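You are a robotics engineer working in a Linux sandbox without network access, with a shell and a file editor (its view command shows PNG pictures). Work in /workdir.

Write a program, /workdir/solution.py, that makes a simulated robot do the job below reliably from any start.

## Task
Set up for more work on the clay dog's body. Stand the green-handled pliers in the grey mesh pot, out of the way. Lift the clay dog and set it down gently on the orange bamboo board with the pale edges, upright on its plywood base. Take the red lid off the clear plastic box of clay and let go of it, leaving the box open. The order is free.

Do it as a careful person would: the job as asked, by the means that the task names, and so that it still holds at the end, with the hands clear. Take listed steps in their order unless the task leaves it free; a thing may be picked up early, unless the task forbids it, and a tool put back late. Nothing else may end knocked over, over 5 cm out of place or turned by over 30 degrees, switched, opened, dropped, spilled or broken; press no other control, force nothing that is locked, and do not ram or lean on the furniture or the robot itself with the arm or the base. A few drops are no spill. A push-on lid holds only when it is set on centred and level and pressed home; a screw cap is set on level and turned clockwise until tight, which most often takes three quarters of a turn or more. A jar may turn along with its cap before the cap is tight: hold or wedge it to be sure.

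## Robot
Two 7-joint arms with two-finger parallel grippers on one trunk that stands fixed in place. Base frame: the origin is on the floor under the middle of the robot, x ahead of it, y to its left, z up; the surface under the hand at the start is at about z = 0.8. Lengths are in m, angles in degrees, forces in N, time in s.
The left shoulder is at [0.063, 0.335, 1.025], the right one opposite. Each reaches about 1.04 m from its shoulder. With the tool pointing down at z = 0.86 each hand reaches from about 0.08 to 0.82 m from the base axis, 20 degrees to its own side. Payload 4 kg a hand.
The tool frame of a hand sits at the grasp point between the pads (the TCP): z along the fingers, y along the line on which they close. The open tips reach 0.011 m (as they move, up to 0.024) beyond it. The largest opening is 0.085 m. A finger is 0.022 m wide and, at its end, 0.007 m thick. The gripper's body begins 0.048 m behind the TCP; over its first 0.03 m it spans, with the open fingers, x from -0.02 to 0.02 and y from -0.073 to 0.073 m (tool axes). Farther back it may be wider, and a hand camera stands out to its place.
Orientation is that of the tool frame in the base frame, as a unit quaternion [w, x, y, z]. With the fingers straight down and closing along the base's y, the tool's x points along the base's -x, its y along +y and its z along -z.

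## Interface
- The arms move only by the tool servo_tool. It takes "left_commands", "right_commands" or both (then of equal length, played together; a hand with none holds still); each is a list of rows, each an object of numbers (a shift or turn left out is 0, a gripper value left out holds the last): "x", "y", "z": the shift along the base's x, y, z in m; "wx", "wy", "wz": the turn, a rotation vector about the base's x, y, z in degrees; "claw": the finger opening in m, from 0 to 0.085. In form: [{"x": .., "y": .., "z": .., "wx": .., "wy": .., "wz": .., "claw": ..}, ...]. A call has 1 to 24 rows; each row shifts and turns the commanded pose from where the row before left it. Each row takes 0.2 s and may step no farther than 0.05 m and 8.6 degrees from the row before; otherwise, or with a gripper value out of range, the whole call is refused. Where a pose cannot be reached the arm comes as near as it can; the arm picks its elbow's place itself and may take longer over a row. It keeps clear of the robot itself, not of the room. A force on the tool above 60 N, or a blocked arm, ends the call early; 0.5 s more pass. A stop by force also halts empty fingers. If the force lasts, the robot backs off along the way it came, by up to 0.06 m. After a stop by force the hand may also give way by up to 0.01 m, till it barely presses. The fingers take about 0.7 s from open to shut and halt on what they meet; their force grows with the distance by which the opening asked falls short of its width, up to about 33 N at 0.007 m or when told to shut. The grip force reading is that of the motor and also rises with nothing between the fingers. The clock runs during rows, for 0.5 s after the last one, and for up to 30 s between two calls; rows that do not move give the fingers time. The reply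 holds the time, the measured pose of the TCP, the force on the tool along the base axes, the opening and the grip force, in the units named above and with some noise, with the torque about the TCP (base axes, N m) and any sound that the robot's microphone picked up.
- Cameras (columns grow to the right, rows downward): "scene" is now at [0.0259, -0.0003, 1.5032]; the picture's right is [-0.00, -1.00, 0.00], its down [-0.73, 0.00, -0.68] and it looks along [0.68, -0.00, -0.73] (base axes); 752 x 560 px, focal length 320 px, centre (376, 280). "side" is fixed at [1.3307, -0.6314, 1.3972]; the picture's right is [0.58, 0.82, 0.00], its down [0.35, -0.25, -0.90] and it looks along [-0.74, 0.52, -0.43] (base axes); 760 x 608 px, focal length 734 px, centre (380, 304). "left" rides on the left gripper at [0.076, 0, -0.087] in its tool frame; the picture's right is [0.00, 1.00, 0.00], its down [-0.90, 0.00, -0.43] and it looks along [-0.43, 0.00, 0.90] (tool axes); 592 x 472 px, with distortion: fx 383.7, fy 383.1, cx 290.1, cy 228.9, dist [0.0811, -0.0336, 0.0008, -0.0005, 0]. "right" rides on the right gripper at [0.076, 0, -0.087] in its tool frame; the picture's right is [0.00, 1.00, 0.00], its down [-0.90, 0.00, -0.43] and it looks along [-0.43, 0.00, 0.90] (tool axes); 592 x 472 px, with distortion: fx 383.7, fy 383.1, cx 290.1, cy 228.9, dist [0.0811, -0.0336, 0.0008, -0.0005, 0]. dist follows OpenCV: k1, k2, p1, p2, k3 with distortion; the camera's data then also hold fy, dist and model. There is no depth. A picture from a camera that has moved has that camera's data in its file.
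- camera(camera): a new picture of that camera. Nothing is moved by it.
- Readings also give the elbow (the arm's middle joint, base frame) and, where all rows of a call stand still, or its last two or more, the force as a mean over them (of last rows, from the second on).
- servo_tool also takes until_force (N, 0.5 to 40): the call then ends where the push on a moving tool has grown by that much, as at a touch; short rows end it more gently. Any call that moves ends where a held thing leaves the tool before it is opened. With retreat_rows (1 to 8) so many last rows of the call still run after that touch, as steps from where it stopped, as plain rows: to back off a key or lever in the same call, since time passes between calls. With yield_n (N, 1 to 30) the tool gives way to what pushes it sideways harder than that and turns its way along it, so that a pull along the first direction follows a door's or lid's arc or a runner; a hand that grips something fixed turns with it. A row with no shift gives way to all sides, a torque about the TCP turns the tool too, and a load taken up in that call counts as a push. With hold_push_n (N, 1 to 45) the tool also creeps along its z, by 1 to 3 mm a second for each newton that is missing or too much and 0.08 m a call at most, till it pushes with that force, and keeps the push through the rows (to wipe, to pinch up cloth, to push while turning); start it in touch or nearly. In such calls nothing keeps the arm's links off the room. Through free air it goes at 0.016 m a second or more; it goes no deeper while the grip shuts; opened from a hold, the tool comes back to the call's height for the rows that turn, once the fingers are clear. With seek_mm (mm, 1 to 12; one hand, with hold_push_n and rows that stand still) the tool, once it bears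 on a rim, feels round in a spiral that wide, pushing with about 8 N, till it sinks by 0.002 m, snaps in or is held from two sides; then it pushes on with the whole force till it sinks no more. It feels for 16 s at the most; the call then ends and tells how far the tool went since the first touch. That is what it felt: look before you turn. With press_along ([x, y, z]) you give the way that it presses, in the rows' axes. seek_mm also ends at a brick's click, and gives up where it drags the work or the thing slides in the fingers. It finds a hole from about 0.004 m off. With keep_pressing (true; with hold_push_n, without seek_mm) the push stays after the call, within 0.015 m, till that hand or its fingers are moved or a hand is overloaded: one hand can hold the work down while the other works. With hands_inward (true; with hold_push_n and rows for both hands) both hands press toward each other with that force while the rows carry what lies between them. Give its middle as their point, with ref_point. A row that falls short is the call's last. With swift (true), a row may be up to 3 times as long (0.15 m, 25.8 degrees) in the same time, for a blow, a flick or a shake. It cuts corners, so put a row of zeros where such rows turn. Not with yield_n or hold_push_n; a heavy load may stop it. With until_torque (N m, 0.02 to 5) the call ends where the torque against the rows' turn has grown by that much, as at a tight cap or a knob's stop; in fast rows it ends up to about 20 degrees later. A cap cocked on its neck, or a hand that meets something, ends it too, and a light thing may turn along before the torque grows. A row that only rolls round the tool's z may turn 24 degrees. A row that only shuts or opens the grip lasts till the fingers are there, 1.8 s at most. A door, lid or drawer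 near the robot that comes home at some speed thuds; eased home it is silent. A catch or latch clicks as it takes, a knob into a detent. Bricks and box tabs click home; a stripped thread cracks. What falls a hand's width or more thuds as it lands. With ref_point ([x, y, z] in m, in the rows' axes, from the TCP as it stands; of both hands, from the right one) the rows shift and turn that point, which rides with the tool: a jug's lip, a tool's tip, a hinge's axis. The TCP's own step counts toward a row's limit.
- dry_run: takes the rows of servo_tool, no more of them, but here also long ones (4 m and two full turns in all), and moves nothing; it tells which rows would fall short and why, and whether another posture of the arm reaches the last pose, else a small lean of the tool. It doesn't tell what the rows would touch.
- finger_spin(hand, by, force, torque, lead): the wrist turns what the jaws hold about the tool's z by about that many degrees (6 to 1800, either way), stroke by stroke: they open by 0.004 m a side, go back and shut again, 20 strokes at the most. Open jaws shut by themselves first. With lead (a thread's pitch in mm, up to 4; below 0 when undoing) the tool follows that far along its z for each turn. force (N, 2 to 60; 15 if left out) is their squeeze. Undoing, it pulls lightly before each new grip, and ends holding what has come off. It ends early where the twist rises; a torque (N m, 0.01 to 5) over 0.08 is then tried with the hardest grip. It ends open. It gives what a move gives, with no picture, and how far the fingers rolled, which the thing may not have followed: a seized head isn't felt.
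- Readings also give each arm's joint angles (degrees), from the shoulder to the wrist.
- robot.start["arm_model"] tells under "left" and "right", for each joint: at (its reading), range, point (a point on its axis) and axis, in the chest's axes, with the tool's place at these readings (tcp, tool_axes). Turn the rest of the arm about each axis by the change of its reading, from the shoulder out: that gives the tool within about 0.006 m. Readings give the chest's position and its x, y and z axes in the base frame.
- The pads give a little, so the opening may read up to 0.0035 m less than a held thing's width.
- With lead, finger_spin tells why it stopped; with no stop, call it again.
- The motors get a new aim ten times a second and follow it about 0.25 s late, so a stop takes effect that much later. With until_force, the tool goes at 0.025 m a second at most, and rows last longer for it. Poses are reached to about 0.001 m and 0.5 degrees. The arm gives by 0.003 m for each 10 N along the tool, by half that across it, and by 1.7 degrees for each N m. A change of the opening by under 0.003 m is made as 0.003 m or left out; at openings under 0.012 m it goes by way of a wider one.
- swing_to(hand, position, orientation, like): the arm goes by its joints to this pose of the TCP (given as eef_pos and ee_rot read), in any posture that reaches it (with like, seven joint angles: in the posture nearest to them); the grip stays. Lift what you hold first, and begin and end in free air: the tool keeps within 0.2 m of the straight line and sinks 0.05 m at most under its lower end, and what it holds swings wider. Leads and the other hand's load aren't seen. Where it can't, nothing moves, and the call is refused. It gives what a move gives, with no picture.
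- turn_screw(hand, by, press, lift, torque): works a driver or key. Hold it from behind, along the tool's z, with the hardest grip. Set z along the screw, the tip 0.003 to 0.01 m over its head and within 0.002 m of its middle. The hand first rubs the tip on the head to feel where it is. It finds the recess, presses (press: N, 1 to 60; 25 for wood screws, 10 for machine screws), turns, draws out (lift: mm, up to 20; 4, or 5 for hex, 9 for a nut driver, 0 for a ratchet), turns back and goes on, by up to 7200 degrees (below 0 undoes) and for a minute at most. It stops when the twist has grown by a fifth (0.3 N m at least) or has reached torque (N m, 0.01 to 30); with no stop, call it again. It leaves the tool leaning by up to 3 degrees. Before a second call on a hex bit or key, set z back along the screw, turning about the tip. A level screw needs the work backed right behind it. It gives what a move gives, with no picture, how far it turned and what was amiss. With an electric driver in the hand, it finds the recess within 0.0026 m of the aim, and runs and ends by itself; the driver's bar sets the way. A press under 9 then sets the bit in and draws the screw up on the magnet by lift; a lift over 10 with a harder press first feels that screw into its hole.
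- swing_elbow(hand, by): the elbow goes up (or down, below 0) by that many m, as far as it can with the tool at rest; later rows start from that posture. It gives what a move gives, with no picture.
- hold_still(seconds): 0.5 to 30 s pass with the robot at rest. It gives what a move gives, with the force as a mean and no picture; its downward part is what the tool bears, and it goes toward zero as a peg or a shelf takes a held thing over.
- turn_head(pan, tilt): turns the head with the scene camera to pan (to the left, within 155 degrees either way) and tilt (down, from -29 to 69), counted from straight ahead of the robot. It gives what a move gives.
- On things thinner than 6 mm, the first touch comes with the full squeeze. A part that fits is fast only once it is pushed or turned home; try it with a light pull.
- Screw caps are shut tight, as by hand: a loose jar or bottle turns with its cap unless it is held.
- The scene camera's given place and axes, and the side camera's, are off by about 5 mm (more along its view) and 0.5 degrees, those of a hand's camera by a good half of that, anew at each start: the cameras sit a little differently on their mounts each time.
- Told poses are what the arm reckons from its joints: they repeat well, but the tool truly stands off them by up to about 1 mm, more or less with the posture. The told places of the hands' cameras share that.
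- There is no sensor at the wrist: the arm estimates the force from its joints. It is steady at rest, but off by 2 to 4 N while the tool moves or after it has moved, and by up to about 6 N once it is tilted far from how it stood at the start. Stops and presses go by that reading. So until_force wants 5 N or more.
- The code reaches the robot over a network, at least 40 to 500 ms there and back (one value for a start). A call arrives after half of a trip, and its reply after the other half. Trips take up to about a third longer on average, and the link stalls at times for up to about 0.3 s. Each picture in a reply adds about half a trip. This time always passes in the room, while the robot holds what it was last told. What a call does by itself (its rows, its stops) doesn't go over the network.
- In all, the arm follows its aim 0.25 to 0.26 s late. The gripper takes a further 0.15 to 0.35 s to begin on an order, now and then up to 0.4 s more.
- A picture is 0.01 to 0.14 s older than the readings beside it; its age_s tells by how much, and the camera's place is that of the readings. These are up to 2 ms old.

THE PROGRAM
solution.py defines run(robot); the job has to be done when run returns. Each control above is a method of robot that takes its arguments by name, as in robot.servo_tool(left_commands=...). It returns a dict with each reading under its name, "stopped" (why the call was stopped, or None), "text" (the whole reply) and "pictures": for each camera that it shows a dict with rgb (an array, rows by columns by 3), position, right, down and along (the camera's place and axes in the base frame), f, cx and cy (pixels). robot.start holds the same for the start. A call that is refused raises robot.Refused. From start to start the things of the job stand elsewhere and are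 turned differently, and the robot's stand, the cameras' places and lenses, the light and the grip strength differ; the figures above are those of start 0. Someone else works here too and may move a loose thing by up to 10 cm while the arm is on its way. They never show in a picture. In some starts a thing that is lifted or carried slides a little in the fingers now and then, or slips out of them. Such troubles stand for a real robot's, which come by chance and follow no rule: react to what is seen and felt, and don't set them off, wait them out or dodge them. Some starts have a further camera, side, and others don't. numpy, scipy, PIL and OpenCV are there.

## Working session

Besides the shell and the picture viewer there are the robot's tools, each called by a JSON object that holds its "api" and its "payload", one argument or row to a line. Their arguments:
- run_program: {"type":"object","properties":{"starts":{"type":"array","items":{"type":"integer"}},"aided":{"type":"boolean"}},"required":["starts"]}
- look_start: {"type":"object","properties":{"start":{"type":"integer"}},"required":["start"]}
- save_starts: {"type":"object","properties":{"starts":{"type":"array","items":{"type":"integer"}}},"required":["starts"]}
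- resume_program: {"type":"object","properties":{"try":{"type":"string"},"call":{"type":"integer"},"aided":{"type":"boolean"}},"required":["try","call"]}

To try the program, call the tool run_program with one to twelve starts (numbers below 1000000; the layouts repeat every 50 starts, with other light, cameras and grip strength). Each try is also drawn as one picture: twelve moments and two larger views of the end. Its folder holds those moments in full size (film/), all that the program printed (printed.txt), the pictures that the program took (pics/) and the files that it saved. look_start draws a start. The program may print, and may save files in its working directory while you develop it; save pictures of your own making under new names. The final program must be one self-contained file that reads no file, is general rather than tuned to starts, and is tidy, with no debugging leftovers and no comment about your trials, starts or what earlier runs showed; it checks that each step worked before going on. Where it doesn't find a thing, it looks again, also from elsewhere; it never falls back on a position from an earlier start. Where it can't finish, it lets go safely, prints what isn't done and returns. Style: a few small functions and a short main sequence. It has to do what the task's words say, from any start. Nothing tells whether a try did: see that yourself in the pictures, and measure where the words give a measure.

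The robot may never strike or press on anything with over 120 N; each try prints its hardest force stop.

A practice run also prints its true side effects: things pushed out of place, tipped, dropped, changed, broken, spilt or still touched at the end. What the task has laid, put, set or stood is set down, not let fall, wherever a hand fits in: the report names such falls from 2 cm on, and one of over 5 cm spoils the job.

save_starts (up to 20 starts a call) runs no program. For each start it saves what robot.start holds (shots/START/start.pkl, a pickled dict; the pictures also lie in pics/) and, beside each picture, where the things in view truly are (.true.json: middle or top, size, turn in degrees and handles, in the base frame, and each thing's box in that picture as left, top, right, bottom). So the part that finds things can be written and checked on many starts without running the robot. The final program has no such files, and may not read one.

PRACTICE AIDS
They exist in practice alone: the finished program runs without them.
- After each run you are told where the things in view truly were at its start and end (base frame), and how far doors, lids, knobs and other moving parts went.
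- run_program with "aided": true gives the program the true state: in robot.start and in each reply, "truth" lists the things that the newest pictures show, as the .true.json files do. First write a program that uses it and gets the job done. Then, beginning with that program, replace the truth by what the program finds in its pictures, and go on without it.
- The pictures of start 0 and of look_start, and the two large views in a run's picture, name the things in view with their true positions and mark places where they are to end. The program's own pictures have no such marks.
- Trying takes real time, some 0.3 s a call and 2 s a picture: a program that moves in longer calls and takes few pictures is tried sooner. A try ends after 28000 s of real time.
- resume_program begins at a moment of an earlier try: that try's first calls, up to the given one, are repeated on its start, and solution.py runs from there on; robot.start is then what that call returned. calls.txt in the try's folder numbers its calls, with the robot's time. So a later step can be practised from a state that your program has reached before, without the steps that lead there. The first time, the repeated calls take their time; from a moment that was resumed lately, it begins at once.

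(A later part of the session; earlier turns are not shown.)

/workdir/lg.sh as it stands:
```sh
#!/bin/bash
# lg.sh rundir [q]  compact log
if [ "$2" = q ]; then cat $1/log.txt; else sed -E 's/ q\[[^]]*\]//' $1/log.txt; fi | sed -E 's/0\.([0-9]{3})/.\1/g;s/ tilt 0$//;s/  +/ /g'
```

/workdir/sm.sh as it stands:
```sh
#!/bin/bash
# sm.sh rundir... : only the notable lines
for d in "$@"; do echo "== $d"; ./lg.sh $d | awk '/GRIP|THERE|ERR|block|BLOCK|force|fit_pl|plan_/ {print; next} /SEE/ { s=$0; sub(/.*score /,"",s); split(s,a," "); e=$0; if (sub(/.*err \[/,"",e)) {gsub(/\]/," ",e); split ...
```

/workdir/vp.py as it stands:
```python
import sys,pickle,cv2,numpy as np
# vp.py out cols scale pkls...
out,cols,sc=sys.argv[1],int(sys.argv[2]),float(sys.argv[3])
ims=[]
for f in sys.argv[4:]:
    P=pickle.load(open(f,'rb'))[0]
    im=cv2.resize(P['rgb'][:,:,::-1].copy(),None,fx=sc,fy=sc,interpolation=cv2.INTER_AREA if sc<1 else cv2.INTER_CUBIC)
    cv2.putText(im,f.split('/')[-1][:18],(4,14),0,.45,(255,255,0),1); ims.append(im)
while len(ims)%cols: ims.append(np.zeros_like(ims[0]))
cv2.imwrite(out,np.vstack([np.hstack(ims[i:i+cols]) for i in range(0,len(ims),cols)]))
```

{"api": "run_program", "payload": {
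  "starts": [13,9,7,3,6,2],
  "aided": true
}}

```text
start 13: the program ran to its end; ended at 347 s after 164 calls; force stops 0; side effects: none; picture: runs/021_start13/film.png
truly, at the start (base frame, m): long-nosed pliers middle [0.843, 0.108, 0.871], turned -121.0 degrees; tool pot middle [0.428, 0.345, 0.849], turned -103.0 degrees; clay dog model middle [0.599, -0.475, 0.923], turned -3.0 degrees; bamboo board middle [0.938, 0.052, 0.86], turned -69.0 degrees; scrap box middle [0.52, 0.02, 0.83], turned 0.0 degrees; lid middle [0.52, 0.02, 0.859], turned 0.0 degrees; thick clay roll middle [0.518, 0.022, 0.82]; clay strip middle [0.64, -0.429, 0.823]
truly, at the end (base frame, m): long-nosed pliers middle [0.435, 0.358, 0.882], turned -118.0 degrees; tool pot middle [0.427, 0.344, 0.849], turned -103.0 degrees; clay dog model middle [0.915, 0.04, 0.988], turned 137.0 degrees; bamboo board middle [0.936, 0.051, 0.86], turned -68.0 degrees; scrap box middle [0.52, 0.019, 0.83], turned 0.0 degrees; pliers arm middle [0.419, 0.375, 0.906], turned to -0.0 degrees (shut 0.0, open 32.0)
truly, parts that move: pliers arm turns from 0 (shut) to 32 (open) degrees: 0 at the start, 0 to 1.3 on the way, -0 at the end; plywood turntable turns from 0 (shut) to 360 (open) degrees: 0 at the start, 0 to 0.5 on the way, 0.5 at the end; left bench drawer slides from 0 (shut) to 360 (open) mm: 0 at the start, 0 to 0 on the way, 0 at the end; calipers leg turns from -10 (shut) to 70 (open) degrees: 0 at the start, 0 to 0 on the way, 0 at the end; right bench drawer slides from 0 (shut) to 360 (open) mm: 0 at the start, 0 to 0 on the way, 0 at the end; middle bench drawer slides from 0 (shut) to 360 (open) mm: 0 at the start, 0 to 0 on the way, 0 at the end

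start 9: the program ran to its end; ended at 360 s after 206 calls; force stops 0; side effects: none; picture: runs/021_start9/film.png
truly, at the start (base frame, m): long-nosed pliers middle [0.843, 0.158, 0.871], turned -121.0 degrees; tool pot middle [0.532, 0.27, 0.849], turned -10.0 degrees; clay dog model middle [0.465, -0.22, 0.923], turned 18.0 degrees; bamboo board middle [0.938, 0.102, 0.86], turned -69.0 degrees; scrap box middle [0.52, 0.07, 0.83], turned 0.0 degrees; clay strip middle [0.486, -0.163, 0.823]; lid middle [0.52, 0.07, 0.859], turned 0.0 degrees; thick clay roll middle [0.518, 0.072, 0.82]; steel spatula middle [0.795, -0.138, 0.858], turned -95.0 degrees
truly, at the end (base frame, m): long-nosed pliers middle [0.541, 0.28, 0.884], turned -143.0 degrees; tool pot middle [0.532, 0.27, 0.849], turned -9.0 degrees; clay dog model middle [0.914, 0.084, 0.988], turned 136.0 degrees; bamboo board middle [0.938, 0.102, 0.86], turned -69.0 degrees; scrap box middle [0.521, 0.068, 0.83], turned 1.0 degrees; pliers arm middle [0.535, 0.272, 0.917], turned to -0.0 degrees (shut 0.0, open 32.0)
truly, parts that move: pliers arm turns from 0 (shut) to 32 (open) degrees: 0 at the start, 0 to 2.7 on the way, -0 at the end; plywood turntable turns from 0 (shut) to 360 (open) degrees: 0 at the start, -0.2 to 0.1 on the way, -0.2 at the end; left bench drawer slides from 0 (shut) to 360 (open) mm: 0 at the start, 0 to 0 on the way, 0 at the end; middle bench drawer slides from 0 (shut) to 360 (open) mm: 0 at the start, 0 to 0 on the way, 0 at the end; calipers leg turns from -10 (shut) to 70 (open) degrees: 0 at the start, 0 to 0 on the way, 0 at the end

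start 7: the program ran to its end; ended at 308 s after 171 calls; force stops 0; side effects: none; picture: runs/021_start7/film.png
truly, at the start (base frame, m): long-nosed pliers middle [0.743, 0.108, 0.871], turned -121.0 degrees; tool pot middle [0.339, 0.392, 0.849], turned 121.0 degrees; clay dog model middle [0.459, -0.47, 0.923], turned -27.0 degrees; bamboo board middle [0.838, 0.052, 0.86], turned -69.0 degrees; scrap box middle [0.42, 0.02, 0.83], turned 0.0 degrees; lid middle [0.42, 0.02, 0.859], turned 0.0 degrees; thick clay roll middle [0.418, 0.022, 0.82]
truly, at the end (base frame, m): long-nosed pliers middle [0.342, 0.407, 0.882], turned -102.0 degrees; tool pot middle [0.339, 0.391, 0.849], turned 122.0 degrees; clay dog model middle [0.812, 0.025, 0.988], turned 142.0 degrees; bamboo board middle [0.842, 0.054, 0.86], turned -70.0 degrees; scrap box middle [0.42, 0.02, 0.83], turned 0.0 degrees; pliers arm middle [0.322, 0.419, 0.907], turned to 0.2 degrees (shut 0.0, open 32.0)
truly, parts that move: pliers arm turns from 0 (shut) to 32 (open) degrees: 0 at the start, 0 to 1.1 on the way, 0.2 at the end; plywood turntable turns from 0 (shut) to 360 (open) degrees: 0 at the start, -1.7 to 0 on the way, -1.7 at the end; left bench drawer slides from 0 (shut) to 360 (open) mm: 0 at the start, 0 to 0 on the way, 0 at the end; calipers leg turns from -10 (shut) to 70 (open) degrees: 0 at the start, 0 to 0 on the way, 0 at the end; right bench drawer slides from 0 (shut) to 360 (open) mm: 0 at the start, 0 to 0 on the way, 0 at the end; middle bench drawer slides from 0 (shut) to 360 (open) mm: 0 at the start, 0 to 0 on the way, 0 at the end

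start 3: the program ran to its end; ended at 322 s after 169 calls; force stops 0; side effects: none; picture: runs/021_start3/film.png
truly, at the start (base frame, m): long-nosed pliers middle [0.743, 0.158, 0.871], turned -121.0 degrees; tool pot middle [0.343, 0.212, 0.849], turned -50.0 degrees; clay dog model middle [0.438, -0.423, 0.923], turned 168.0 degrees; bamboo board middle [0.838, 0.102, 0.86], turned -69.0 degrees; scrap box middle [0.42, 0.07, 0.83], turned 0.0 degrees; lid middle [0.42, 0.07, 0.859], turned 0.0 degrees; thick clay roll middle [0.418, 0.072, 0.82]; steel spatula middle [0.695, -0.138, 0.858], turned -95.0 degrees; purple clay shaper middle [0.74, -0.136, 0.858], turned -107.0 degrees; clay nugget middle [0.762, -0.205, 0.86]; clay strip middle [0.39, -0.462, 0.823]; clay crumb middle [0.785, -0.255, 0.857], turned -20.0 degrees; pliers arm middle [0.775, 0.167, 0.871], turned to 0.0 degrees (shut 0.0, open 32.0)
truly, at the end (base frame, m): long-nosed pliers middle [0.355, 0.222, 0.883], turned -142.0 degrees; tool pot middle [0.342, 0.212, 0.849], turned -50.0 degrees; clay dog model middle [0.812, 0.086, 0.988], turned 137.0 degrees; bamboo board middle [0.838, 0.102, 0.86], turned -69.0 degrees; scrap box middle [0.421, 0.071, 0.83], turned -1.0 degrees; pliers arm middle [0.347, 0.244, 0.907], turned to -0.0 degrees (shut 0.0, open 32.0)
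truly, parts that move: pliers arm turns from 0 (shut) to 32 (open) degrees: 0 at the start, 0 to 0.5 on the way, -0 at the end; plywood turntable turns from 0 (shut) to 360 (open) degrees: 0 at the start, -0.2 to 0 on the way, -0.2 at the end; middle bench drawer slides from 0 (shut) to 360 (open) mm: 0 at the start, 0 to 0 on the way, 0 at the end; left bench drawer slides from 0 (shut) to 360 (open) mm: 0 at the start, 0 to 0 on the way, 0 at the end; calipers leg turns from -10 (shut) to 70 (open) degrees: 0 at the start, 0 to 0 on the way, 0 at the end; right bench drawer slides from 0 (shut) to 360 (open) mm: 0 at the start, 0 to 0 on the way, 0 at the end

start 6: the program crashed; ended at 98 s after 48 calls; force stops 0; side effects: none; picture: runs/021_start6/film.png
truly, at the start (base frame, m): long-nosed pliers middle [0.793, 0.108, 0.871], turned -121.0 degrees; tool pot middle [0.443, 0.132, 0.849], turned 84.0 degrees; clay dog model middle [0.483, -0.389, 0.923], turned 180.0 degrees; bamboo board middle [0.888, 0.052, 0.86], turned -69.0 degrees; scrap box middle [0.47, 0.02, 0.83], turned 0.0 degrees; lid middle [0.47, 0.02, 0.859], turned 0.0 degrees; thick clay roll middle [0.468, 0.022, 0.82]; clay strip middle [0.444, -0.436, 0.823]
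truly, at the end (base frame, m): long-nosed pliers middle [0.457, 0.138, 0.883], turned -136.0 degrees; tool pot middle [0.442, 0.131, 0.849], turned 84.0 degrees; clay dog model middle [0.483, -0.389, 0.923], turned 180.0 degrees; bamboo board middle [0.887, 0.051, 0.86], turned -69.0 degrees; scrap box middle [0.47, 0.02, 0.83], turned 0.0 degrees; pliers arm middle [0.449, 0.162, 0.904], turned to -0.0 degrees (shut 0.0, open 32.0); lid middle [0.47, 0.02, 0.859], turned 0.0 degrees; thick clay roll middle [0.468, 0.022, 0.82]
truly, parts that move: pliers arm turns from 0 (shut) to 32 (open) degrees: 0 at the start, 0 to 2 on the way, -0 at the end; plywood turntable turns from 0 (shut) to 360 (open) degrees: 0 at the start, 0 to 0.1 on the way, 0.1 at the end; middle bench drawer slides from 0 (shut) to 360 (open) mm: 0 at the start, 0 to 0 on the way, 0 at the end; left bench drawer slides from 0 (shut) to 360 (open) mm: 0 at the start, 0 to 0 on the way, 0 at the end
Traceback (most recent call last):
  File "solution.py", line 765, in run
    hand.park()
    ~~~~~~~~~^^
  File "solution.py", line 377, in park
    self.swing(position, rotation, REST_JOINTS)
    ~~~~~~~~~~^^^^^^^^^^^^^^^^^^^^^^^^^^^^^^^^^
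  File "solution.py", line 812, in _dswing
    def _dswing(self,*a): _swing(self,*a); _log(_who(),'swing',_state(self))
                          ~~~~~~^^^^^^^^^
  File "solution.py", line 325, in swing
    self.call('swing_to', hand=self.side, position=position.tolist(), like=joints,
    ~~~~~~~~~^^^^^^^^^^^^^^^^^^^^^^^^^^^^^^^^^^^^^^^^^^^^^^^^^^^^^^^^^^^^^^^^^^^^^
  File "solution.py", line 787, in _dcall
    rep=_call(self,control,**a); _N[0]+=1
  File "solution.py", line 259, in call
    reply = getattr(self.robot, control)(**arguments)
Refused: it found no way there; nothing moved

start 2: the program ran to its end; ended at 308 s after 167 calls; force stops 0; side effects: none; picture: runs/021_start2/film.png
truly, at the start (base frame, m): long-nosed pliers middle [0.843, 0.208, 0.871], turned -121.0 degrees; tool pot middle [0.451, 0.424, 0.849], turned 95.0 degrees; clay dog model middle [0.605, -0.317, 0.923], turned -172.0 degrees; bamboo board middle [0.938, 0.152, 0.86], turned -69.0 degrees; scrap box middle [0.52, 0.12, 0.83], turned 0.0 degrees; lid middle [0.52, 0.12, 0.859], turned 0.0 degrees; thick clay roll middle [0.518, 0.122, 0.82]; clay strip middle [0.574, -0.369, 0.823]; steel spatula middle [0.795, -0.088, 0.858], turned -95.0 degrees
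truly, at the end (base frame, m): long-nosed pliers middle [0.454, 0.44, 0.882], turned -96.0 degrees; tool pot middle [0.451, 0.424, 0.849], turned 97.0 degrees; clay dog model middle [0.912, 0.135, 0.988], turned 137.0 degrees; bamboo board middle [0.938, 0.152, 0.86], turned -69.0 degrees; scrap box middle [0.521, 0.12, 0.83], turned 0.0 degrees; pliers arm middle [0.433, 0.451, 0.906], turned to -0.0 degrees (shut 0.0, open 32.0)
truly, parts that move: pliers arm turns from 0 (shut) to 32 (open) degrees: 0 at the start, 0 to 1.9 on the way, -0 at the end; plywood turntable turns from 0 (shut) to 360 (open) degrees: 0 at the start, 0 to 0 on the way, 0 at the end; left bench drawer slides from 0 (shut) to 360 (open) mm: 0 at the start, 0 to 0 on the way, 0 at the end; calipers leg turns from -10 (shut) to 70 (open) degrees: 0 at the start, 0 to 0 on the way, 0 at the end; right bench drawer slides from 0 (shut) to 360 (open) mm: 0 at the start, 0 to 0 on the way, 0 at the end; middle bench drawer slides from 0 (shut) to 360 (open) mm: 0 at the start, 0 to 0 on the way, 0 at the end
```

```bash
cd /workdir; ./lg.sh runs/021_start6 q | tail -12 | cut -c1-150; ./sm.sh runs/021_start{13,9,7,3,2}
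```

```text
hang_pliers #36 t78 L [.491 .146 1.049] F[1 1 -4] w.0129 q[-49 94 -88 91 -8 61 82] 
 SEE #37 pot [.445 .133 .800] 2 score 0.55 err [1.6 0.9 0.0] 0.0
hang_pliers #38 t81 L [.492 .147 1.002] F[-0 3 -4] w.0129 q[-49 99 -85 90 -6 63 85] 
 SEE #39 pot [.444 .133 .800] 4 score 0.57 err [1.4 1.0 0.0] -0.0
insert_pliers #40 t86 L [.492 .146 .939] F[0 3 -4] w.0129 q[-49 104 -81 87 -2 65 89] TOUCH 
insert_pliers #41 t88 L [.492 .147 .938] F[1 2 -3] w.0129 q[-49 104 -81 87 -2 65 90] TOUCH 
insert_pliers #42 t89 L [.492 .146 .939] F[2 2 -4] w.0129 q[-49 104 -81 87 -2 65 89] 
let_go #44 t92 L [.507 .214 .927] F[1 -0 -4] w.0238 q[-52 103 -80 79 -2 77 89] 
stow_pliers #45 t95 L [.507 .213 1.150] F[3 2 -4] w.0238 q[-53 84 -92 83 -15 72 74] 
 SEE #46 pot [.444 .132 .800] 0 score 0.56 err [1.7 0.9 0.0] -0.0
 fit_pliers d[-2.8 -4.0 -16.9] rot[-37 16 -2] q0.97
park #47 t98 L [.507 .214 1.218] F[2 2 -3] w.0238 q[-52 78 -95 80 -19 73 69] 
== runs/021_start13
 plan_pliers (-1, 0, 0, -24)
take_pliers GRIP True #26 t51 L [.856 .169 .883] F[1 2 1] w.0127 
 fit_pliers d[0.2 -0.3 -0.6] rot[1 0 -1] q0.78
 fit_pliers d[-0.9 -0.2 -0.0] rot[1 -0 -1] q0.79
 fit_pliers d[0.5 1.5 -16.4] rot[-46 11 -4] q0.94
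 THERE 0.89
take_by_chest GRIP True #68 t139 R [.619 -.460 .961] F[2 1 -1] M[-0.37 0.13 0.18] w.0541 
 THERE 1.00
 THERE 0.90
take_by_flank GRIP True #98 t196 L [.537 -.258 .952] F[-1 1 -1] M[-0.46 -0.24 0.04] w.0699 
 SEE #128 lid [.551 .019 .868] -1 score 0.61 err [31.4 -0.6 0.0] -0.9
box_held GRIP True #131 t278 R [.462 .019 .819] F[-2 1 0] M[-0.31 -0.06 -0.20] w.0767 
pinch_lid GRIP True #141 t296 L [.483 -.023 .890] F[0 -0 3] w.0120 
== runs/021_start9
 plan_pliers (-1, 0, 0, -24)
 SEE #27 pliers [.836 .129 .871] 227 score 0.45 err [-4.0 -2.9 0.5] -12.3
 SEE #27 pliers [.836 .129 .871] 223 score 0.45 err [-4.1 -2.9 0.5] -16.3
 SEE #27 pliers [.835 .129 .871] 219 score 0.45 err [-4.3 -2.9 0.5] -20.4
 SEE #27 pliers [.835 .129 .871] 215 score 0.45 err [-4.3 -2.9 0.5] -24.4
 SEE #27 pliers [.835 .129 .871] 211 score 0.45 err [-4.2 -2.9 0.5] -28.3
 SEE #27 pliers [.835 .129 .871] 207 score 0.45 err [-4.2 -2.9 0.5] -32.3
take_pliers GRIP True #28 t46 L [.858 .218 .884] F[1 -3 2] w.0128 
aim #32 t52 L [.832 .232 1.058] F[1 -1 -0] w.0240 ERR 40 0
aim #33 t54 L [.824 .227 1.067] F[1 -2 0] w.0851 ERR 152 72
aim #35 t56 L [.822 .227 1.076] F[2 -2 -0] w.0851 ERR 22 0
aim #36 t57 L [.820 .224 1.077] F[0 -1 -1] w.0851 ERR 102 68
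 plan_pliers (-1, 0, 0, -24)
 SEE #44 pliers [.835 .130 .871] 224 score 0.45 err [-4.0 -3.8 0.5] -11.7
 SEE #44 pliers [.838 .132 .871] 222 score 0.45 err [-0.9 -2.1 0.5] -14.0
 SEE #44 pliers [.835 .130 .871] 216 score 0.45 err [-3.9 -3.8 0.5] -19.6
 SEE #44 pliers [.835 .131 .871] 212 score 0.45 err [-4.4 -3.7 0.5] -24.0
 SEE #44 pliers [.835 .130 .871] 208 score 0.45 err [-4.0 -3.8 0.5] -27.7
 SEE #44 pliers [.835 .130 .871] 205 score 0.45 err [-3.8 -3.9 0.5] -31.5
take_pliers GRIP True #45 t69 L [.862 .219 .884] F[1 -2 2] w.0128 
 fit_pliers d[-6.6 -0.3 -0.8] rot[-1 -0 -1] q0.77
 fit_pliers d[1.0 0.6 -0.0] rot[0 -0 -0] q0.82
 fit_pliers d[4.3 29.6 -2.7] rot[27 7 10] q0.76
 THERE 0.89
take_by_chest GRIP True #88 t142 R [.479 -.201 .960] F[-1 0 1] M[0.26 -0.15 0.02] w.0541 
carry_dog #91 t150 R [.528 -.265 .978] F[0 -0 -0] w.0000 ERR 10 1
 THERE 0.78
take_by_chest GRIP True #109 t177 R [.561 -.223 .961] F[0 -2 3] M[0.13 0.63 0.14] w.0531 
 THERE 1.00
 THERE 0.62
take_by_flank GRIP True #140 t231 L [.539 -.256 .953] F[1 -1 3] M[0.28 -0.26 -0.20] w.0685 
 SEE #170 lid [.554 .069 .868] -1 score 0.61 err [33.6 -1.1 0.0] -0.7
box_held GRIP True #173 t302 R [.464 .067 .819] F[5 1 -1] M[0.27 0.10 -0.23] w.0768 
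pinch_lid GRIP True #183 t318 L [.489 .025 .890] F[0 -3 2] w.0122 
== runs/021_start7
 plan_pliers (-1, 0, 0, -6)
take_pliers GRIP True #25 t38 L [.763 .167 .887] F[2 0 3] w.0125 
 fit_pliers d[-1.0 -0.9 -2.5] rot[0 1 -0] q0.85
 fit_pliers d[0.4 -1.1 0.6] rot[3 -0 0] q0.78
 fit_pliers d[0.8 -14.0 -8.9] rot[-97 16 -11] q0.89
 THERE 0.67
take_by_chest GRIP True #67 t116 R [.481 -.465 .961] F[2 -1 2] M[-0.12 0.03 0.10] w.0541 
 THERE 1.00
 THERE 0.75
take_by_flank GRIP True #98 t167 L [.440 -.253 .953] F[4 -2 3] M[-0.20 -0.05 -0.49] w.0697 
 SEE #115 dog [.812 .023 .800] 233 score 0.80 err [-0.1 -1.6 -65.0] 0.6
 SEE #120 dog [.811 .029 .800] 231 score 0.81 err [-0.5 3.9 -65.0] -1.0
 SEE #136 lid [.447 .019 .868] -1 score 0.65 err [26.5 -1.4 0.0] -1.5
box_held GRIP True #139 t251 R [.360 .019 .819] F[2 0 3] M[0.32 0.27 -0.48] w.0767 
pinch_lid GRIP True #149 t267 L [.384 -.025 .889] F[1 2 2] w.0120 
== runs/021_start3
 plan_pliers (-1, 0, 0, -4)
 SEE #28 pliers [.748 .129 .871] 244 score 0.41 err [8.4 -2.6 0.5] 5.3
 SEE #28 pliers [.741 .131 .871] 229 score 0.47 err [1.0 -1.1 0.5] -10.3
 SEE #28 pliers [.741 .131 .871] 225 score 0.47 err [1.0 -1.1 0.5] -14.3
 SEE #28 pliers [.717 .103 .805] 213 score 0.49 err [-22.5 -29.0 -65.5] -26.0
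 SEE #28 pliers [.741 .131 .871] 217 score 0.46 err [1.0 -1.1 0.5] -22.3
 SEE #28 pliers [.741 .131 .871] 213 score 0.46 err [1.0 -1.1 0.5] -26.3
 SEE #28 pliers [.741 .131 .871] 209 score 0.47 err [1.0 -1.1 0.5] -30.2
take_pliers GRIP True #29 t53 L [.762 .217 .888] F[-0 1 0] w.0125 
 fit_pliers d[0.1 -2.2 -1.1] rot[-0 -2 0] q0.84
 fit_pliers d[3.3 0.7 -0.7] rot[2 -1 0] q0.87
 fit_pliers d[1.8 10.8 -18.6] rot[-43 15 3] q0.96
 THERE 0.78
take_by_chest GRIP True #72 t134 R [.416 -.423 .961] F[-1 3 2] M[-0.24 -0.46 0.37] w.0528 
 THERE 1.00
 THERE 0.91
take_by_flank GRIP True #101 t182 L [.438 -.255 .954] F[-2 2 2] M[0.34 -0.43 0.00] w.0684 
 SEE #122 lid [.408 .069 .827] -0 score 0.79 err [-11.8 -1.1 -41.0] -0.1
 SEE #132 lid [.448 .070 .868] -0 score 0.62 err [27.9 0.1 0.0] -0.3
box_held GRIP True #135 t260 R [.362 .071 .819] F[-2 0 4] M[-0.15 -0.16 0.21] w.0768 
 SEE #137 lid [.418 .064 .827] 0 score 0.69 err [-3.2 -6.9 -41.0] 1.4
pinch_lid GRIP True #145 t275 L [.385 .029 .890] F[0 -2 3] w.0119 
== runs/021_start2
 plan_pliers (-1, 0, 0, -22)
 SEE #25 pliers [.839 .182 .871] 233 score 0.38 err [-0.5 -0.5 0.5] -6.0
 SEE #25 pliers [.838 .180 .871] 228 score 0.42 err [-1.8 -2.0 0.5] -11.2
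 SEE #25 pliers [.839 .181 .871] 225 score 0.43 err [-0.3 -0.5 0.5] -13.9
 SEE #25 pliers [.839 .182 .871] 221 score 0.43 err [-0.4 -0.5 0.5] -17.9
 SEE #25 pliers [.839 .182 .871] 217 score 0.43 err [-0.4 -0.5 0.5] -21.9
 SEE #25 pliers [.839 .182 .871] 213 score 0.43 err [-0.5 -0.5 0.5] -26.0
 SEE #25 pliers [.839 .182 .871] 209 score 0.43 err [-0.5 -0.4 0.5] -30.0
take_pliers GRIP True #26 t43 L [.857 .269 .884] F[-0 -1 2] w.0129 
 fit_pliers d[-2.5 -1.3 -3.9] rot[-1 1 -0] q0.51
 fit_pliers d[1.1 -0.9 -1.1] rot[1 2 -0] q0.54
 fit_pliers d[1.2 -1.4 -10.5] rot[-50 5 -9] q0.90
park #53 t95 L [.842 .172 1.115] F[-2 0 -1] w.0852 ERR 5 0
 THERE 1.00
take_by_chest GRIP True #69 t122 R [.588 -.333 .962] F[2 2 1] M[-0.26 0.09 -0.14] w.0537 
 THERE 1.00
 THERE 0.64
take_by_flank GRIP True #99 t170 L [.536 -.252 .953] F[-2 1 3] M[0.68 -0.24 0.16] w.0684 
 SEE #113 dog [.904 .142 .866] 226 score 0.88 err [-7.6 6.9 1.0] -1.2
 SEE #121 lid [.531 .121 .827] -1 score 0.74 err [11.4 1.4 -41.0] -0.7
 SEE #131 lid [.552 .119 .868] -1 score 0.62 err [32.1 -0.8 0.0] -0.8
box_held GRIP True #134 t246 R [.462 .121 .819] F[-1 2 1] M[0.19 -0.05 -0.47] w.0768 
 SEE #136 lid [.518 .114 .827] -0 score 0.75 err [-1.7 -6.4 -41.0] -0.2
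pinch_lid GRIP True #144 t262 L [.485 .078 .890] F[1 -2 2] w.0120 
```

View /workdir/runs/021_start9/film.png

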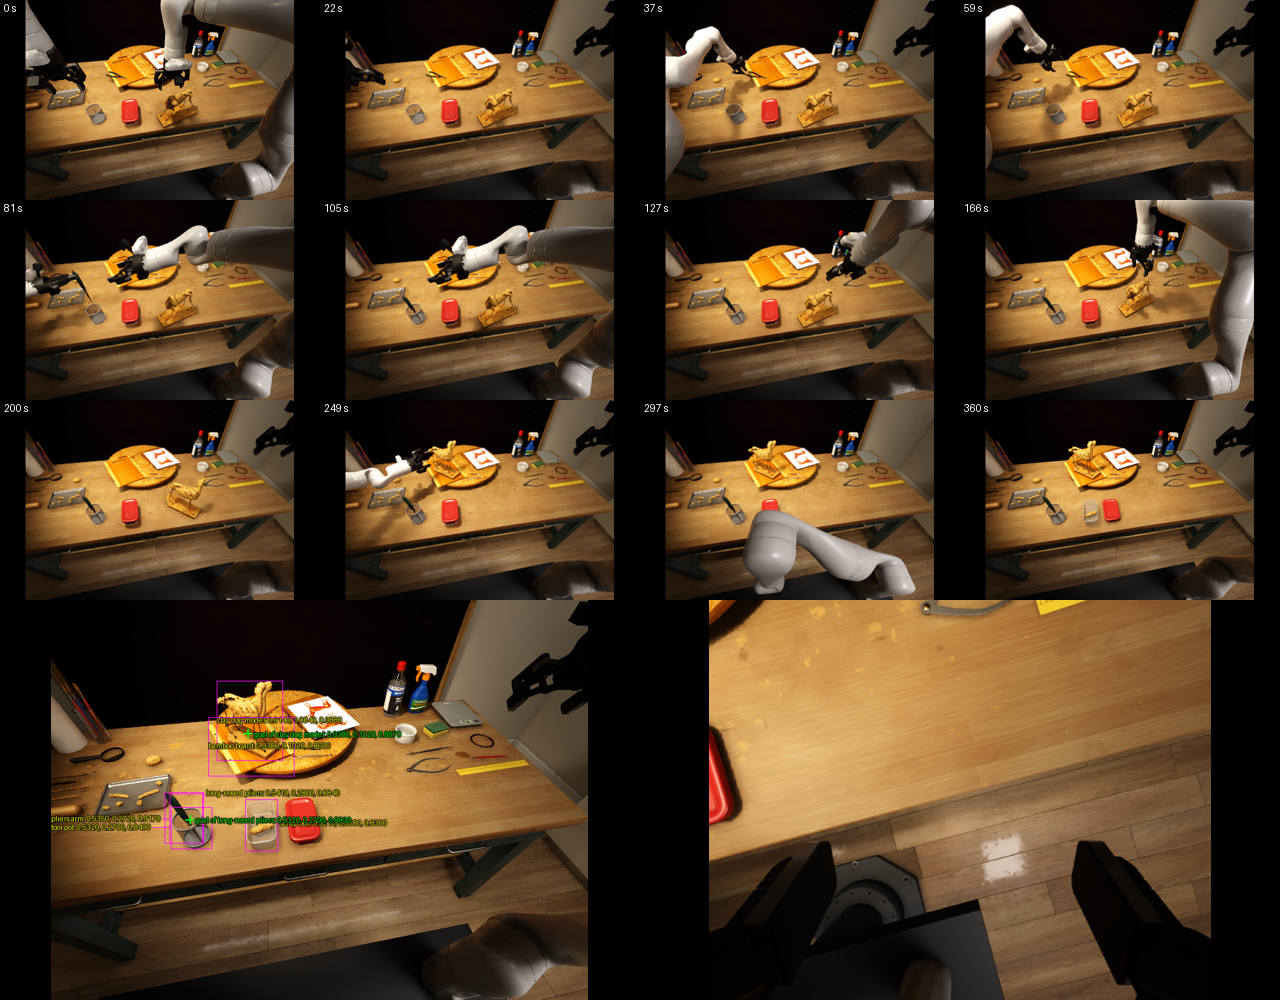

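```bash
cd /workdir && ./lg.sh runs/021_start9 q | sed -n '/plan_pliers/,/fit_pliers/p' | grep -v "score .45 err" | head -32 | cut -c1-130; ./lg.sh runs/021_start7 q | sed -n '/take_by_flank GRIP/,/SEE.*lid/p' | cut -c1-130; ./lg.sh runs/021_start9 q | sed -n '/#88 /,/#96 /p' | cut -c1-130;  python3 vp.py view/a.png 3 0.7 runs/021_start9/027_take_pliers.pkl runs/021_start3/{028_take_pliers,122_see_lid,137_see_lid}.pkl runs/021_start2/{025_take_pliers,136_see_lid}.pkl || ls runs/021_start3
```

```text
 plan_pliers (-1, 0, 0, -24)
take_pliers #21 t36 L [.771 .232 1.033] F[0 -1 -0] w.0851 q[4 44 2 49 -14 67 -59] 
take_pliers #22 t38 L [.839 .232 .937] F[1 -0 -0] w.0208 q[4 59 2 36 -14 65 -58] 
 SEE #23 pliers [.840 .132 .871] 241 score 0.86 err [0.3 -0.5 0.5] 2.0
take_pliers #24 t40 L [.847 .224 .910] F[2 -1 -0] w.0208 q[4 60 3 37 -14 61 -60] 
 SEE #25 pliers [.838 .131 .871] 240 score 0.82 err [-2.0 -0.9 0.5] 0.8
take_pliers #26 t42 L [.857 .218 .882] F[1 -2 0] w.0208 q[5 64 3 33 -14 62 -59] 
 SEE #27 pliers [.840 .130 .871] 241 score 0.74 err [0.2 -2.1 0.5] 2.4
 SEE #27 pliers [.843 .131 .871] 242 score 0.58 err [3.1 -1.3 0.5] 3.0
 SEE #27 pliers [.845 .132 .871] 244 score 0.44 err [5.5 -0.5 0.5] 4.7
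 SEE #27 pliers [.836 .129 .871] 227 score 0.45 err [-4.0 -2.9 0.5] -12.3
 SEE #27 pliers [.836 .129 .871] 223 score 0.45 err [-4.1 -2.9 0.5] -16.3
 SEE #27 pliers [.835 .129 .871] 219 score 0.45 err [-4.3 -2.9 0.5] -20.4
 SEE #27 pliers [.835 .129 .871] 215 score 0.45 err [-4.3 -2.9 0.5] -24.4
 SEE #27 pliers [.835 .129 .871] 211 score 0.45 err [-4.2 -2.9 0.5] -28.3
 SEE #27 pliers [.835 .129 .871] 207 score 0.45 err [-4.2 -2.9 0.5] -32.3
take_pliers GRIP True #28 t46 L [.858 .218 .884] F[1 -3 2] w.0128 q[5 64 3 33 -14 62 -59] 
take_pliers #29 t47 L [.858 .218 .909] F[1 -2 1] w.0000 q[5 64 3 30 -14 66 -60] e tool; the commanded pose is now the measured one
let_go #31 t50 L [.833 .232 .972] F[2 -1 -1] w.0240 q[4 57 3 33 -14 69 -60] 
aim #32 t52 L [.832 .232 1.058] F[1 -1 -0] w.0240 q[3 64 4 1 -14 93 -65] ERR 40 0
aim #33 t54 L [.824 .227 1.067] F[1 -2 0] w.0851 q[4 63 7 2 -16 94 -61] ERR 152 72
 SEE #34 pliers [.837 .135 .871] 236 score 1.00 err [-2.7 0.8 0.5] -0.2
aim #35 t56 L [.822 .227 1.076] F[2 -2 -0] w.0851 q[4 62 8 2 -18 94 -61] ERR 22 0
aim #36 t57 L [.820 .224 1.077] F[0 -1 -1] w.0851 q[4 62 9 2 -18 95 -58] ERR 102 68
 SEE #37 pliers [.837 .134 .871] 236 score 1.00 err [-2.4 0.2 0.5] -0.0
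 plan_pliers (-1, 0, 0, -24)
take_pliers #38 t59 L [.773 .233 1.034] F[0 -2 0] w.0851 q[5 44 7 48 -19 69 -53] 
take_pliers #39 t61 L [.842 .233 .936] F[1 -2 0] w.0211 q[4 60 7 34 -20 67 -53] 
 SEE #40 pliers [.839 .133 .871] 237 score 0.88 err [-0.2 -0.9 0.5] 1.4
take_pliers #41 t63 L [.852 .227 .910] F[2 -1 -1] w.0211 q[4 63 7 32 -20 66 -55] 
 SEE #42 pliers [.839 .133 .871] 238 score 0.81 err [-0.3 -1.4 0.5] 1.7
take_pliers #43 t66 L [.862 .219 .883] F[0 -1 -0] w.0211 q[5 66 7 29 -20 65 -56] 
take_by_flank GRIP True #98 t167 L [.440 -.253 .953] F[4 -2 3] M[-0.20 -0.05 -0.49] w.0697 q[49 52 -21 116 -17 -73 -70] 
carry_dog #99 t168 L [.441 -.253 .979] F[2 0 -9] M[0.26 0.09 -0.49] w.0671 q[48 48 -22 116 -18 -69 -69] 
carry_dog #100 t170 L [.440 -.252 1.046] F[1 -0 -7] M[0.59 0.31 -0.49] w.0671 q[47 38 -24 115 -22 -59 -66] 
carry_dog #101 t175 L [.805 .048 1.045] F[2 -0 -6] M[0.58 0.42 -0.31] w.0640 q[-8 50 -26 88 53 -37 -109] 
carry_dog #102 t178 L [.805 .047 1.023] F[4 -1 -3] M[0.69 -0.31 -0.67] w.0640 q[-7 53 -25 88 51 -39 -104] TOUCH 
carry_dog #103 t179 L [.806 .047 1.023] F[4 -1 -2] M[0.84 -0.15 -0.52] w.0640 q[-7 53 -26 88 51 -39 -104] TOUCH 
let_go #105 t184 L [.726 .123 1.038] F[4 -1 2] w.0853 q[-18 44 -26 106 54 -47 -104] 
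park #106 t186 L [.727 .122 1.220] F[3 -1 -0] w.0853 q[-23 28 -34 94 78 -33 -143] 
park swing #107 t196 L [.370 .470 1.270] F[0 -1 -1] w.0853 q[-3 -13 18 81 1 86 6] 
aim #108 t199 L [.705 .085 1.313] F[1 -1 -1] w.0853 q[19 34 -4 22 3 85 0] 
see_dog #110 t200 L [.691 .049 1.314] F[2 1 -0] w.0853 q[24 34 -3 22 5 85 -3] 
 SEE #111 dog [.811 .030 .866] 231 score 0.90 err [-0.8 5.2 1.0] -1.2
aim #112 t203 L [.754 .053 1.204] F[1 1 -0] w.0853 q[20 41 -4 27 3 76 -0] 
see_dog #114 t204 L [.744 .027 1.202] F[2 2 -0] w.0853 q[24 42 -3 27 4 77 -3] 
 SEE #115 dog [.812 .023 .800] 233 score 0.80 err [-0.1 -1.6 -65.0] 0.6
park #116 t208 L [.369 .469 1.271] F[1 -0 0] w.0853 q[-1 -13 20 80 1 87 6] 
aim #117 t212 R [.714 -.021 1.261] F[1 0 -0] w.0853 q[16 37 -30 30 24 76 -7] 
see_dog #119 t213 R [.729 -.053 1.261] F[0 1 -1] w.0853 q[12 37 -32 30 23 76 -3] 
 SEE #120 dog [.811 .029 .800] 231 score 0.81 err [-0.5 3.9 -65.0] -1.0
aim #121 t216 R [.757 .000 1.150] F[1 0 0] w.0853 q[17 45 -30 33 26 70 -8] 
see_dog #123 t216 R [.767 -.021 1.150] F[1 0 -1] w.0853 q[14 46 -31 33 26 70 -6] 
 SEE #124 dog [.815 .026 .866] 232 score 0.72 err [3.3 1.1 1.0] 0.4
park #125 t222 R [.370 -.471 1.270] F[1 0 -0] w.0853 q[-35 -11 -3 80 -8 87 16] 
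aim #126 t225 L [.451 .037 1.183] F[3 1 2] w.0853 q[21 3 -16 86 1 61 -0] 
 SEE #127 lid [.423 .018 .868] -0 score 0.99 err [2.7 -2.3 0.0] -0.3
take_by_chest GRIP True #88 t142 R [.479 -.201 .960] F[-1 0 1] M[0.26 -0.15 0.02] w.0541 q[2 24 -21 94 10 64 -98] 
carry_dog #89 t144 R [.480 -.201 .988] F[0 -0 -7] M[0.07 0.08 -0.02] w.0541 q[2 22 -21 91 8 68 -98] 
carry_dog #90 t146 R [.567 -.254 1.001] F[-2 -0 12] w.0288 q[-3 32 -20 74 11 76 -88] e tool; the commanded pose is now the measure
carry_dog #91 t150 R [.528 -.265 .978] F[0 -0 -0] w.0000 q[-22 34 -49 86 27 72 14] ERR 10 1
let_go #93 t154 R [.527 -.264 1.088] F[2 1 0] w.0851 q[-21 29 -52 70 23 90 18] 
aim #94 t155 R [.527 -.264 1.097] F[0 -0 1] w.0851 q[-20 29 -52 69 23 91 18] 
aim #95 t157 R [.474 -.272 1.282] F[2 1 1] w.0851 q[-46 -5 -46 73 -8 80 8] 
see_dog #97 t158 R [.480 -.308 1.283] F[2 1 -1] w.0851 q[-48 -4 -42 73 -9 81 13] 
 SEE #98 dog [.544 -.233 .800] 113 score 0.98 err [-3.0 4.6 0.0] -1.8
aim #99 t161 R [.499 -.242 1.163] F[2 0 1] w.0851 q[-46 -2 -54 94 -4 58 5] 
see_dog #101 t162 R [.504 -.266 1.162] F[3 0 1] w.0851 q[-48 -2 -51 94 -6 58 10] 
 SEE #102 dog [.547 -.241 .800] 114 score 0.93 err [0.3 -3.5 0.0] -1.0
take_by_chest #103 t166 R [.560 -.223 1.089] F[-0 0 0] w.0851 q[-4 31 -31 61 16 92 -89] 
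take_by_chest #104 t172 R [.560 -.223 .960] F[1 1 1] w.0851 q[-5 35 -30 79 18 71 -92] 
still_there #105 t174 R [.565 -.230 .961] F[1 0 -1] w.0851 q[-7 35 -31 78 19 71 -92] 
still_there #107 t175 R [.561 -.223 .961] F[-0 -0 1] w.0851 q[-6 35 -31 79 19 71 -92] 
 THERE 0.78
take_by_chest GRIP True #109 t177 R [.561 -.223 .961] F[0 -2 3] M[0.13 0.63 0.14] w.0531 q[-6 35 -31 79 18 71 -92] 
carry_dog #110 t179 R [.561 -.223 .989] F[-1 1 -9] M[-0.21 -0.04 -0.11] w.0531 q[-6 33 -31 76 18 75 -91] 
carry_dog #111 t180 R [.565 -.251 .989] F[0 2 -8] M[-0.35 -0.12 -0.10] w.0531 q[-9 33 -31 76 17 75 -88] 
carry_dog #112 t184 R [.529 -.263 .989] F[0 1 -10] M[-0.01 -0.07 -0.17] w.0531 q[-26 38 -61 84 33 78 10] 
carry_dog #113 t185 R [.529 -.263 .989] F[0 2 -10] M[-0.11 -0.02 -0.19] w.0531 q[-26 38 -61 84 33 78 10] 
carry_dog #114 t187 R [.530 -.263 .961] F[2 1 -7] M[-0.12 0.37 -0.06] w.0531 q[-26 39 -59 87 34 74 9] TOUCH 
carry_dog #115 t188 R [.530 -.264 .962] F[0 2 -7] M[-0.04 0.21 -0.01] w.0531 q[-26 39 -59 87 34 74 9] TOUCH 
let_go #117 t192 R [.529 -.265 1.071] F[0 -1 1] w.0851 q[-26 34 -62 73 29 89 14] 
park #118 t193 R [.529 -.265 1.121] F[-0 -1 -0] w.0851 q[-23 32 -61 64 28 98 17] 
park #119 t195 R [.369 -.470 1.269] F[4 0 0] w.0851 q[-91 -16 -36 80 -25 92 33] 
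park swing #120 t200 R [.370 -.470 1.270] F[2 -1 2] w.0851 q[-5 -12 17 80 0 87 7] 
aim #121 t204 L [.479 -.201 1.259] F[2 -1 1] w.0848 q[41 33 -30 35 22 80 -7] 
see_dog #123 t206 L [.454 -.222 1.260] F[1 -2 1] w.0851 q[46 33 -29 35 23 81 -10] 
 SEE #124 dog [.549 -.272 .800] 225 score 0.92 err [1.1 -0.6 0.0] -1.4
aim #125 t209 L [.519 -.237 1.146] F[1 -1 2] w.0851 q[42 41 -27 39 22 73 -8] 
see_dog #127 t211 L [.503 -.250 1.145] F[0 -0 1] w.0848 q[44 41 -27 39 23 73 -10] 
 SEE #128 dog [.550 -.268 .800] 226 score 0.71 err [1.7 2.6 0.0] -0.3
take_by_flank swing #129 t218 L [.488 -.208 1.202] F[1 -2 0] w.0851 q[39 20 -23 107 -34 -33 -56] 
take_by_flank #130 t220 L [.488 -.208 .961] F[-1 -1 2] w.0851 q[41 51 -23 118 -14 -73 -69] 
still_there #131 t221 L [.493 -.202 .961] F[-1 -1 2] w.0848 q[40 51 -23 118 -13 -73 -70] 
still_there #133 t223 L [.487 -.208 .961] F[-2 -1 1] w.0851 q[41 51 -23 118 -14 -73 -69] 
 THERE 1.00
take_by_flank #135 t227 L [.539 -.256 .952] F[-1 -0 1] w.0848 q[40 55 -22 105 -12 -63 -67] 
still_there #136 t228 L [.544 -.250 .952] F[-1 -1 1] w.0851 q[39 55 -22 105 -11 -63 -68] 
still_there #138 t229 L [.539 -.256 .952] F[0 -1 2] w.0848 q[40 55 -22 105 -12 -63 -67] 
 THERE 0.62
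take_by_flank GRIP True #140 t231 L [.539 -.256 .953] F[1 -1 3] M[0.28 -0.26 -0.20] w.0685 q[40 55 -22 105 -12 -63 -67] 
carry_dog #141 t234 L [.538 -.256 .979] F[-0 -2 -9] M[0.40 -0.12 0.15] w.0685 q[40 51 -22 105 -14 -59 -67] 
carry_dog #142 t235 L [.538 -.256 1.046] F[0 -2 -7] M[0.80 0.11 -0.01] w.0685 q[40 43 -23 104 -18 -52 -64] 
carry_dog #143 t240 L [.905 .098 1.047] F[1 -2 -7] M[0.54 0.07 -0.12] w.0685 q[-15 64 -40 62 95 -26 -140] 
carry_dog #144 t243 L [.906 .098 1.019] F[1 -3 -3] M[0.84 -0.38 -0.09] w.0685 q[-15 67 -41 62 92 -26 -134] TOUCH 
carry_dog #145 t244 L [.905 .099 1.019] F[0 -2 -1] M[0.89 -0.33 -0.21] w.0685 q[-15 67 -41 62 92 -26 -134] TOUCH 
let_go #147 t249 L [.827 .176 1.033] F[0 -1 1] w.0848 q[-29 60 -44 82 84 -30 -122] 
park #148 t250 L [.827 .175 1.220] F[1 -2 1] w.0848 q[-24 42 -35 70 106 -34 -166] 
park swing #149 t260 L [.370 .470 1.270] F[1 -0 -1] w.0848 q[-4 -13 18 81 1 86 7] 
aim #150 t264 L [.779 .134 1.298] F[1 -1 -0] w.0848 q[14 37 -2 23 1 75 0] 
see_dog #152 t265 L [.768 .097 1.298] F[1 -1 0] w.0848 q[19 38 -1 22 3 76 -3] 
 SEE #153 dog [.910 .085 .866] 224 score 0.91 err [-4.0 0.7 1.0] -1.9
aim #154 t267 L [.821 .110 1.186] F[0 -1 1] w.0848 q[15 39 -2 42 2 55 -0] 
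see_dog #156 t268 L [.814 .085 1.185] F[1 -2 1] w.0848 q[18 39 -1 41 3 55 -3] 
 SEE #157 dog [.912 .082 .866] 225 score 0.86 err [-1.9 -2.2 1.0] -0.7
 SEE #158 board [.939 .099 .866] 21 score 0.43 err [1.4 -2.8 0.0] 0.3
park #159 t273 L [.369 .471 1.271] F[1 -0 -0] w.0848 q[1 -13 21 81 2 86 6] 
aim #160 t277 L [.452 .038 1.183] F[2 -1 -0] w.0848 q[22 3 -15 86 1 62 0] 
 SEE #161 lid [.522 .070 .868] -0 score 0.82 err [2.2 -0.1 0.0] -0.3
aim #162 t279 L [.477 .094 1.133] F[2 -2 0] w.0848 q[18 2 -11 96 -0 52 1] 
 SEE #163 lid [.522 .071 .868] -0 score 0.93 err [1.7 0.5 0.0] -0.2
park #164 t282 L [.370 .471 1.270] F[2 -1 -1] w.0848 q[-3 -13 18 81 1 86 7] 
box_held #165 t285 R [.380 -.150 1.200] F[4 2 0] w.0851 q[7 -21 -18 106 -2 54 -6] 
box_held swing #166 t292 R [.451 .071 1.088] F[6 2 1] w.0851 q[72 26 -6 107 -95 -69 51] 
advance #167 t294 R [.420 .071 .898] F[4 0 -2] w.0851 q[78 49 -3 114 -86 -71 18] 
 SEE #168 lid [.520 .067 .868] 0 score 0.75 err [0.3 -2.7 0.0] 0.2
advance #169 t297 R [.419 .067 .839] F[5 2 0] w.0851 q[78 57 -3 114 -83 -71 10] 
 SEE #170 lid [.554 .069 .868] -1 score 0.61 err [33.6 -1.1 0.0] -0.7
advance #171 t299 R [.445 .068 .821] F[5 -0 -1] w.0851 q[76 60 -1 112 -80 -69 9] 
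advance #172 t300 R [.464 .066 .819] F[5 2 -2] w.0851 q[74 60 0 111 -78 -68 10] 
box_held GRIP True #173 t302 R [.464 .067 .819] F[5 1 -1] M[0.27 0.10 -0.23] w.0768 q[74 60 0 111 -78 -68 9] 
aim #174 t306 L [.469 .103 1.185] F[1 -2 1] w.0848 q[17 0 -12 88 -0 62 2] 
 SEE #175 lid [.523 .069 .868] 1 score 0.89 err [2.1 0.6 0.0] -0.4
aim #176 t308 L [.477 .093 1.132] F[0 -3 -0] w.0848 q[17 2 -12 96 -0 52 1] 
 SEE #177 lid [.523 .069 .868] 1 score 0.84 err [1.6 0.7 0.0] -0.1
pinch_lid #178 t310 L [.538 .025 1.073] F[-0 -1 1] w.0294 q[28 47 -7 32 -1 110 -34] 
pinch_lid #179 t312 L [.487 .025 .917] F[-0 -3 -0] w.0294 q[28 42 -7 70 -1 76 -35] 
pinch_lid #180 t315 L [.488 .025 .889] F[-0 -2 1] w.0294 q[28 44 -7 73 -1 72 -34] TOUCH 
pinch_lid #181 t316 L [.488 .025 .889] F[-1 -2 2] w.0294 q[28 44 -7 73 -1 72 -34] TOUCH 
pinch_lid #182 t316 L [.488 .025 .889] F[-0 -2 0] w.0294 q[28 44 -7 73 -1 72 -34] 
pinch_lid GRIP True #183 t318 L [.489 .025 .890] F[0 -3 2] w.0122 q[28 44 -7 73 -1 72 -34] 
remove_lid #184 t322 L [.488 .025 .924] F[0 -2 0] w.0122 q[28 42 -7 70 -1 77 -35] 
remove_lid #185 t324 L [.502 -.103 .923] F[1 -3 -1] w.0122 q[39 56 -6 41 -2 91 -44] 
remove_lid #186 t325 L [.503 -.102 .867] F[-0 -2 1] w.0122 q[38 57 -6 48 -2 82 -43] 
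remove_lid #187 t327 L [.503 -.103 .849] F[-0 -2 1] w.0122 q[39 59 -6 49 -2 80 -43] TOUCH 
remove_lid #188 t328 L [.503 -.103 .849] F[-0 -2 0] w.0122 q[39 58 -6 49 -2 80 -43] TOUCH 
let_go #190 t330 L [.507 -.102 .874] F[1 -3 0] w.0294 q[38 58 -6 46 -2 84 -43] 
remove_lid #191 t332 L [.507 -.102 .934] F[2 -1 -1] w.0294 q[51 41 3 70 11 60 -55] 
aim #192 t334 L [.507 -.102 1.098] F[1 -2 -1] w.0294 q[51 38 2 46 10 87 -49] 
aim #193 t336 L [.469 .098 1.182] F[1 -2 0] w.0851 q[30 0 1 89 -1 60 1] 
 SEE #194 lid [.537 -.060 .827] 1 score 0.99 err [1.9 -0.7 0.0] 0.1
aim #195 t339 L [.497 -.025 1.095] F[1 -3 1] w.0851 q[36 14 -4 89 1 47 -0] 
 SEE #196 lid [.536 -.059 .827] 1 score 1.00 err [0.6 -0.1 0.0] 0.1
park #197 t341 L [.497 -.026 1.118] F[1 -1 1] w.0851 q[36 14 -4 85 1 52 0] 
park #198 t344 L [.369 .470 1.269] F[1 -2 -1] w.0851 q[11 -14 27 81 5 87 3] 
let_go #200 t346 R [.464 .067 .819] F[5 1 -1] w.0851 q[74 60 0 111 -78 -68 9] 
box_held #201 t347 R [.444 .067 .821] F[6 1 -2] w.0851 q[76 60 -1 112 -80 -69 9] 
box_held #202 t348 R [.420 .067 .838] F[6 2 -0] w.0851 q[79 57 -2 114 -83 -71 10] 
box_held #203 t349 R [.420 .071 .899] F[6 -1 -1] w.0851 q[78 48 -3 115 -86 -70 18] 
box_held #204 t351 R [.452 .071 1.089] F[5 0 1] w.0851 q[73 25 -3 106 -96 -68 52] 
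box_held swing #205 t358 R [.380 -.150 1.200] F[4 2 0] w.0851 q[30 -19 -6 106 10 55 -19] 
park #206 t360 R [.370 -.469 1.270] F[2 0 0] w.0851 q[21 -16 32 81 9 87 -1] 
009_see_pot.pkl
011_see_pot.pkl
014_see_board.pkl
016_see_board.pkl
018_see_pliers.pkl
020_see_pliers.pkl
023_see_pliers.pkl
025_see_pliers.pkl
028_see_pliers.pkl
035_insert_pliers.pkl
037_insert_pliers.pkl
039_insert_pliers.pkl
041_insert_pliers.pkl
048_stow_pliers.pkl
054_see_board.pkl
056_see_board.pkl
059_see_dog.pkl
061_see_dog.pkl
063_see_dog.pkl
065_see_dog.pkl
069_still_there.pkl
071_still_there.pkl
083_see_dog.pkl
085_see_dog.pkl
087_see_dog.pkl
089_see_dog.pkl
093_still_there.pkl
095_still_there.pkl
098_still_there.pkl
100_still_there.pkl
112_see_dog.pkl
114_see_dog.pkl
116_see_dog.pkl
118_see_dog.pkl
119_see_board.pkl
122_see_lid.pkl
124_see_lid.pkl
130_see_lid.pkl
132_see_lid.pkl
137_see_lid.pkl
139_see_lid.pkl
156_see_lid.pkl
158_see_lid.pkl
calls.txt
film
film.png
log.txt
pics
printed.txt
solution.pyTraceback (most recent call last):
  File "/workdir/vp.py", line 6, in <module>
    P=pickle.load(open(f,'rb'))[0]
                  ~~~~^^^^^^^^
FileNotFoundError: [Errno 2] No such file or directory: 'runs/021_start9/027_take_pliers.pkl'
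```

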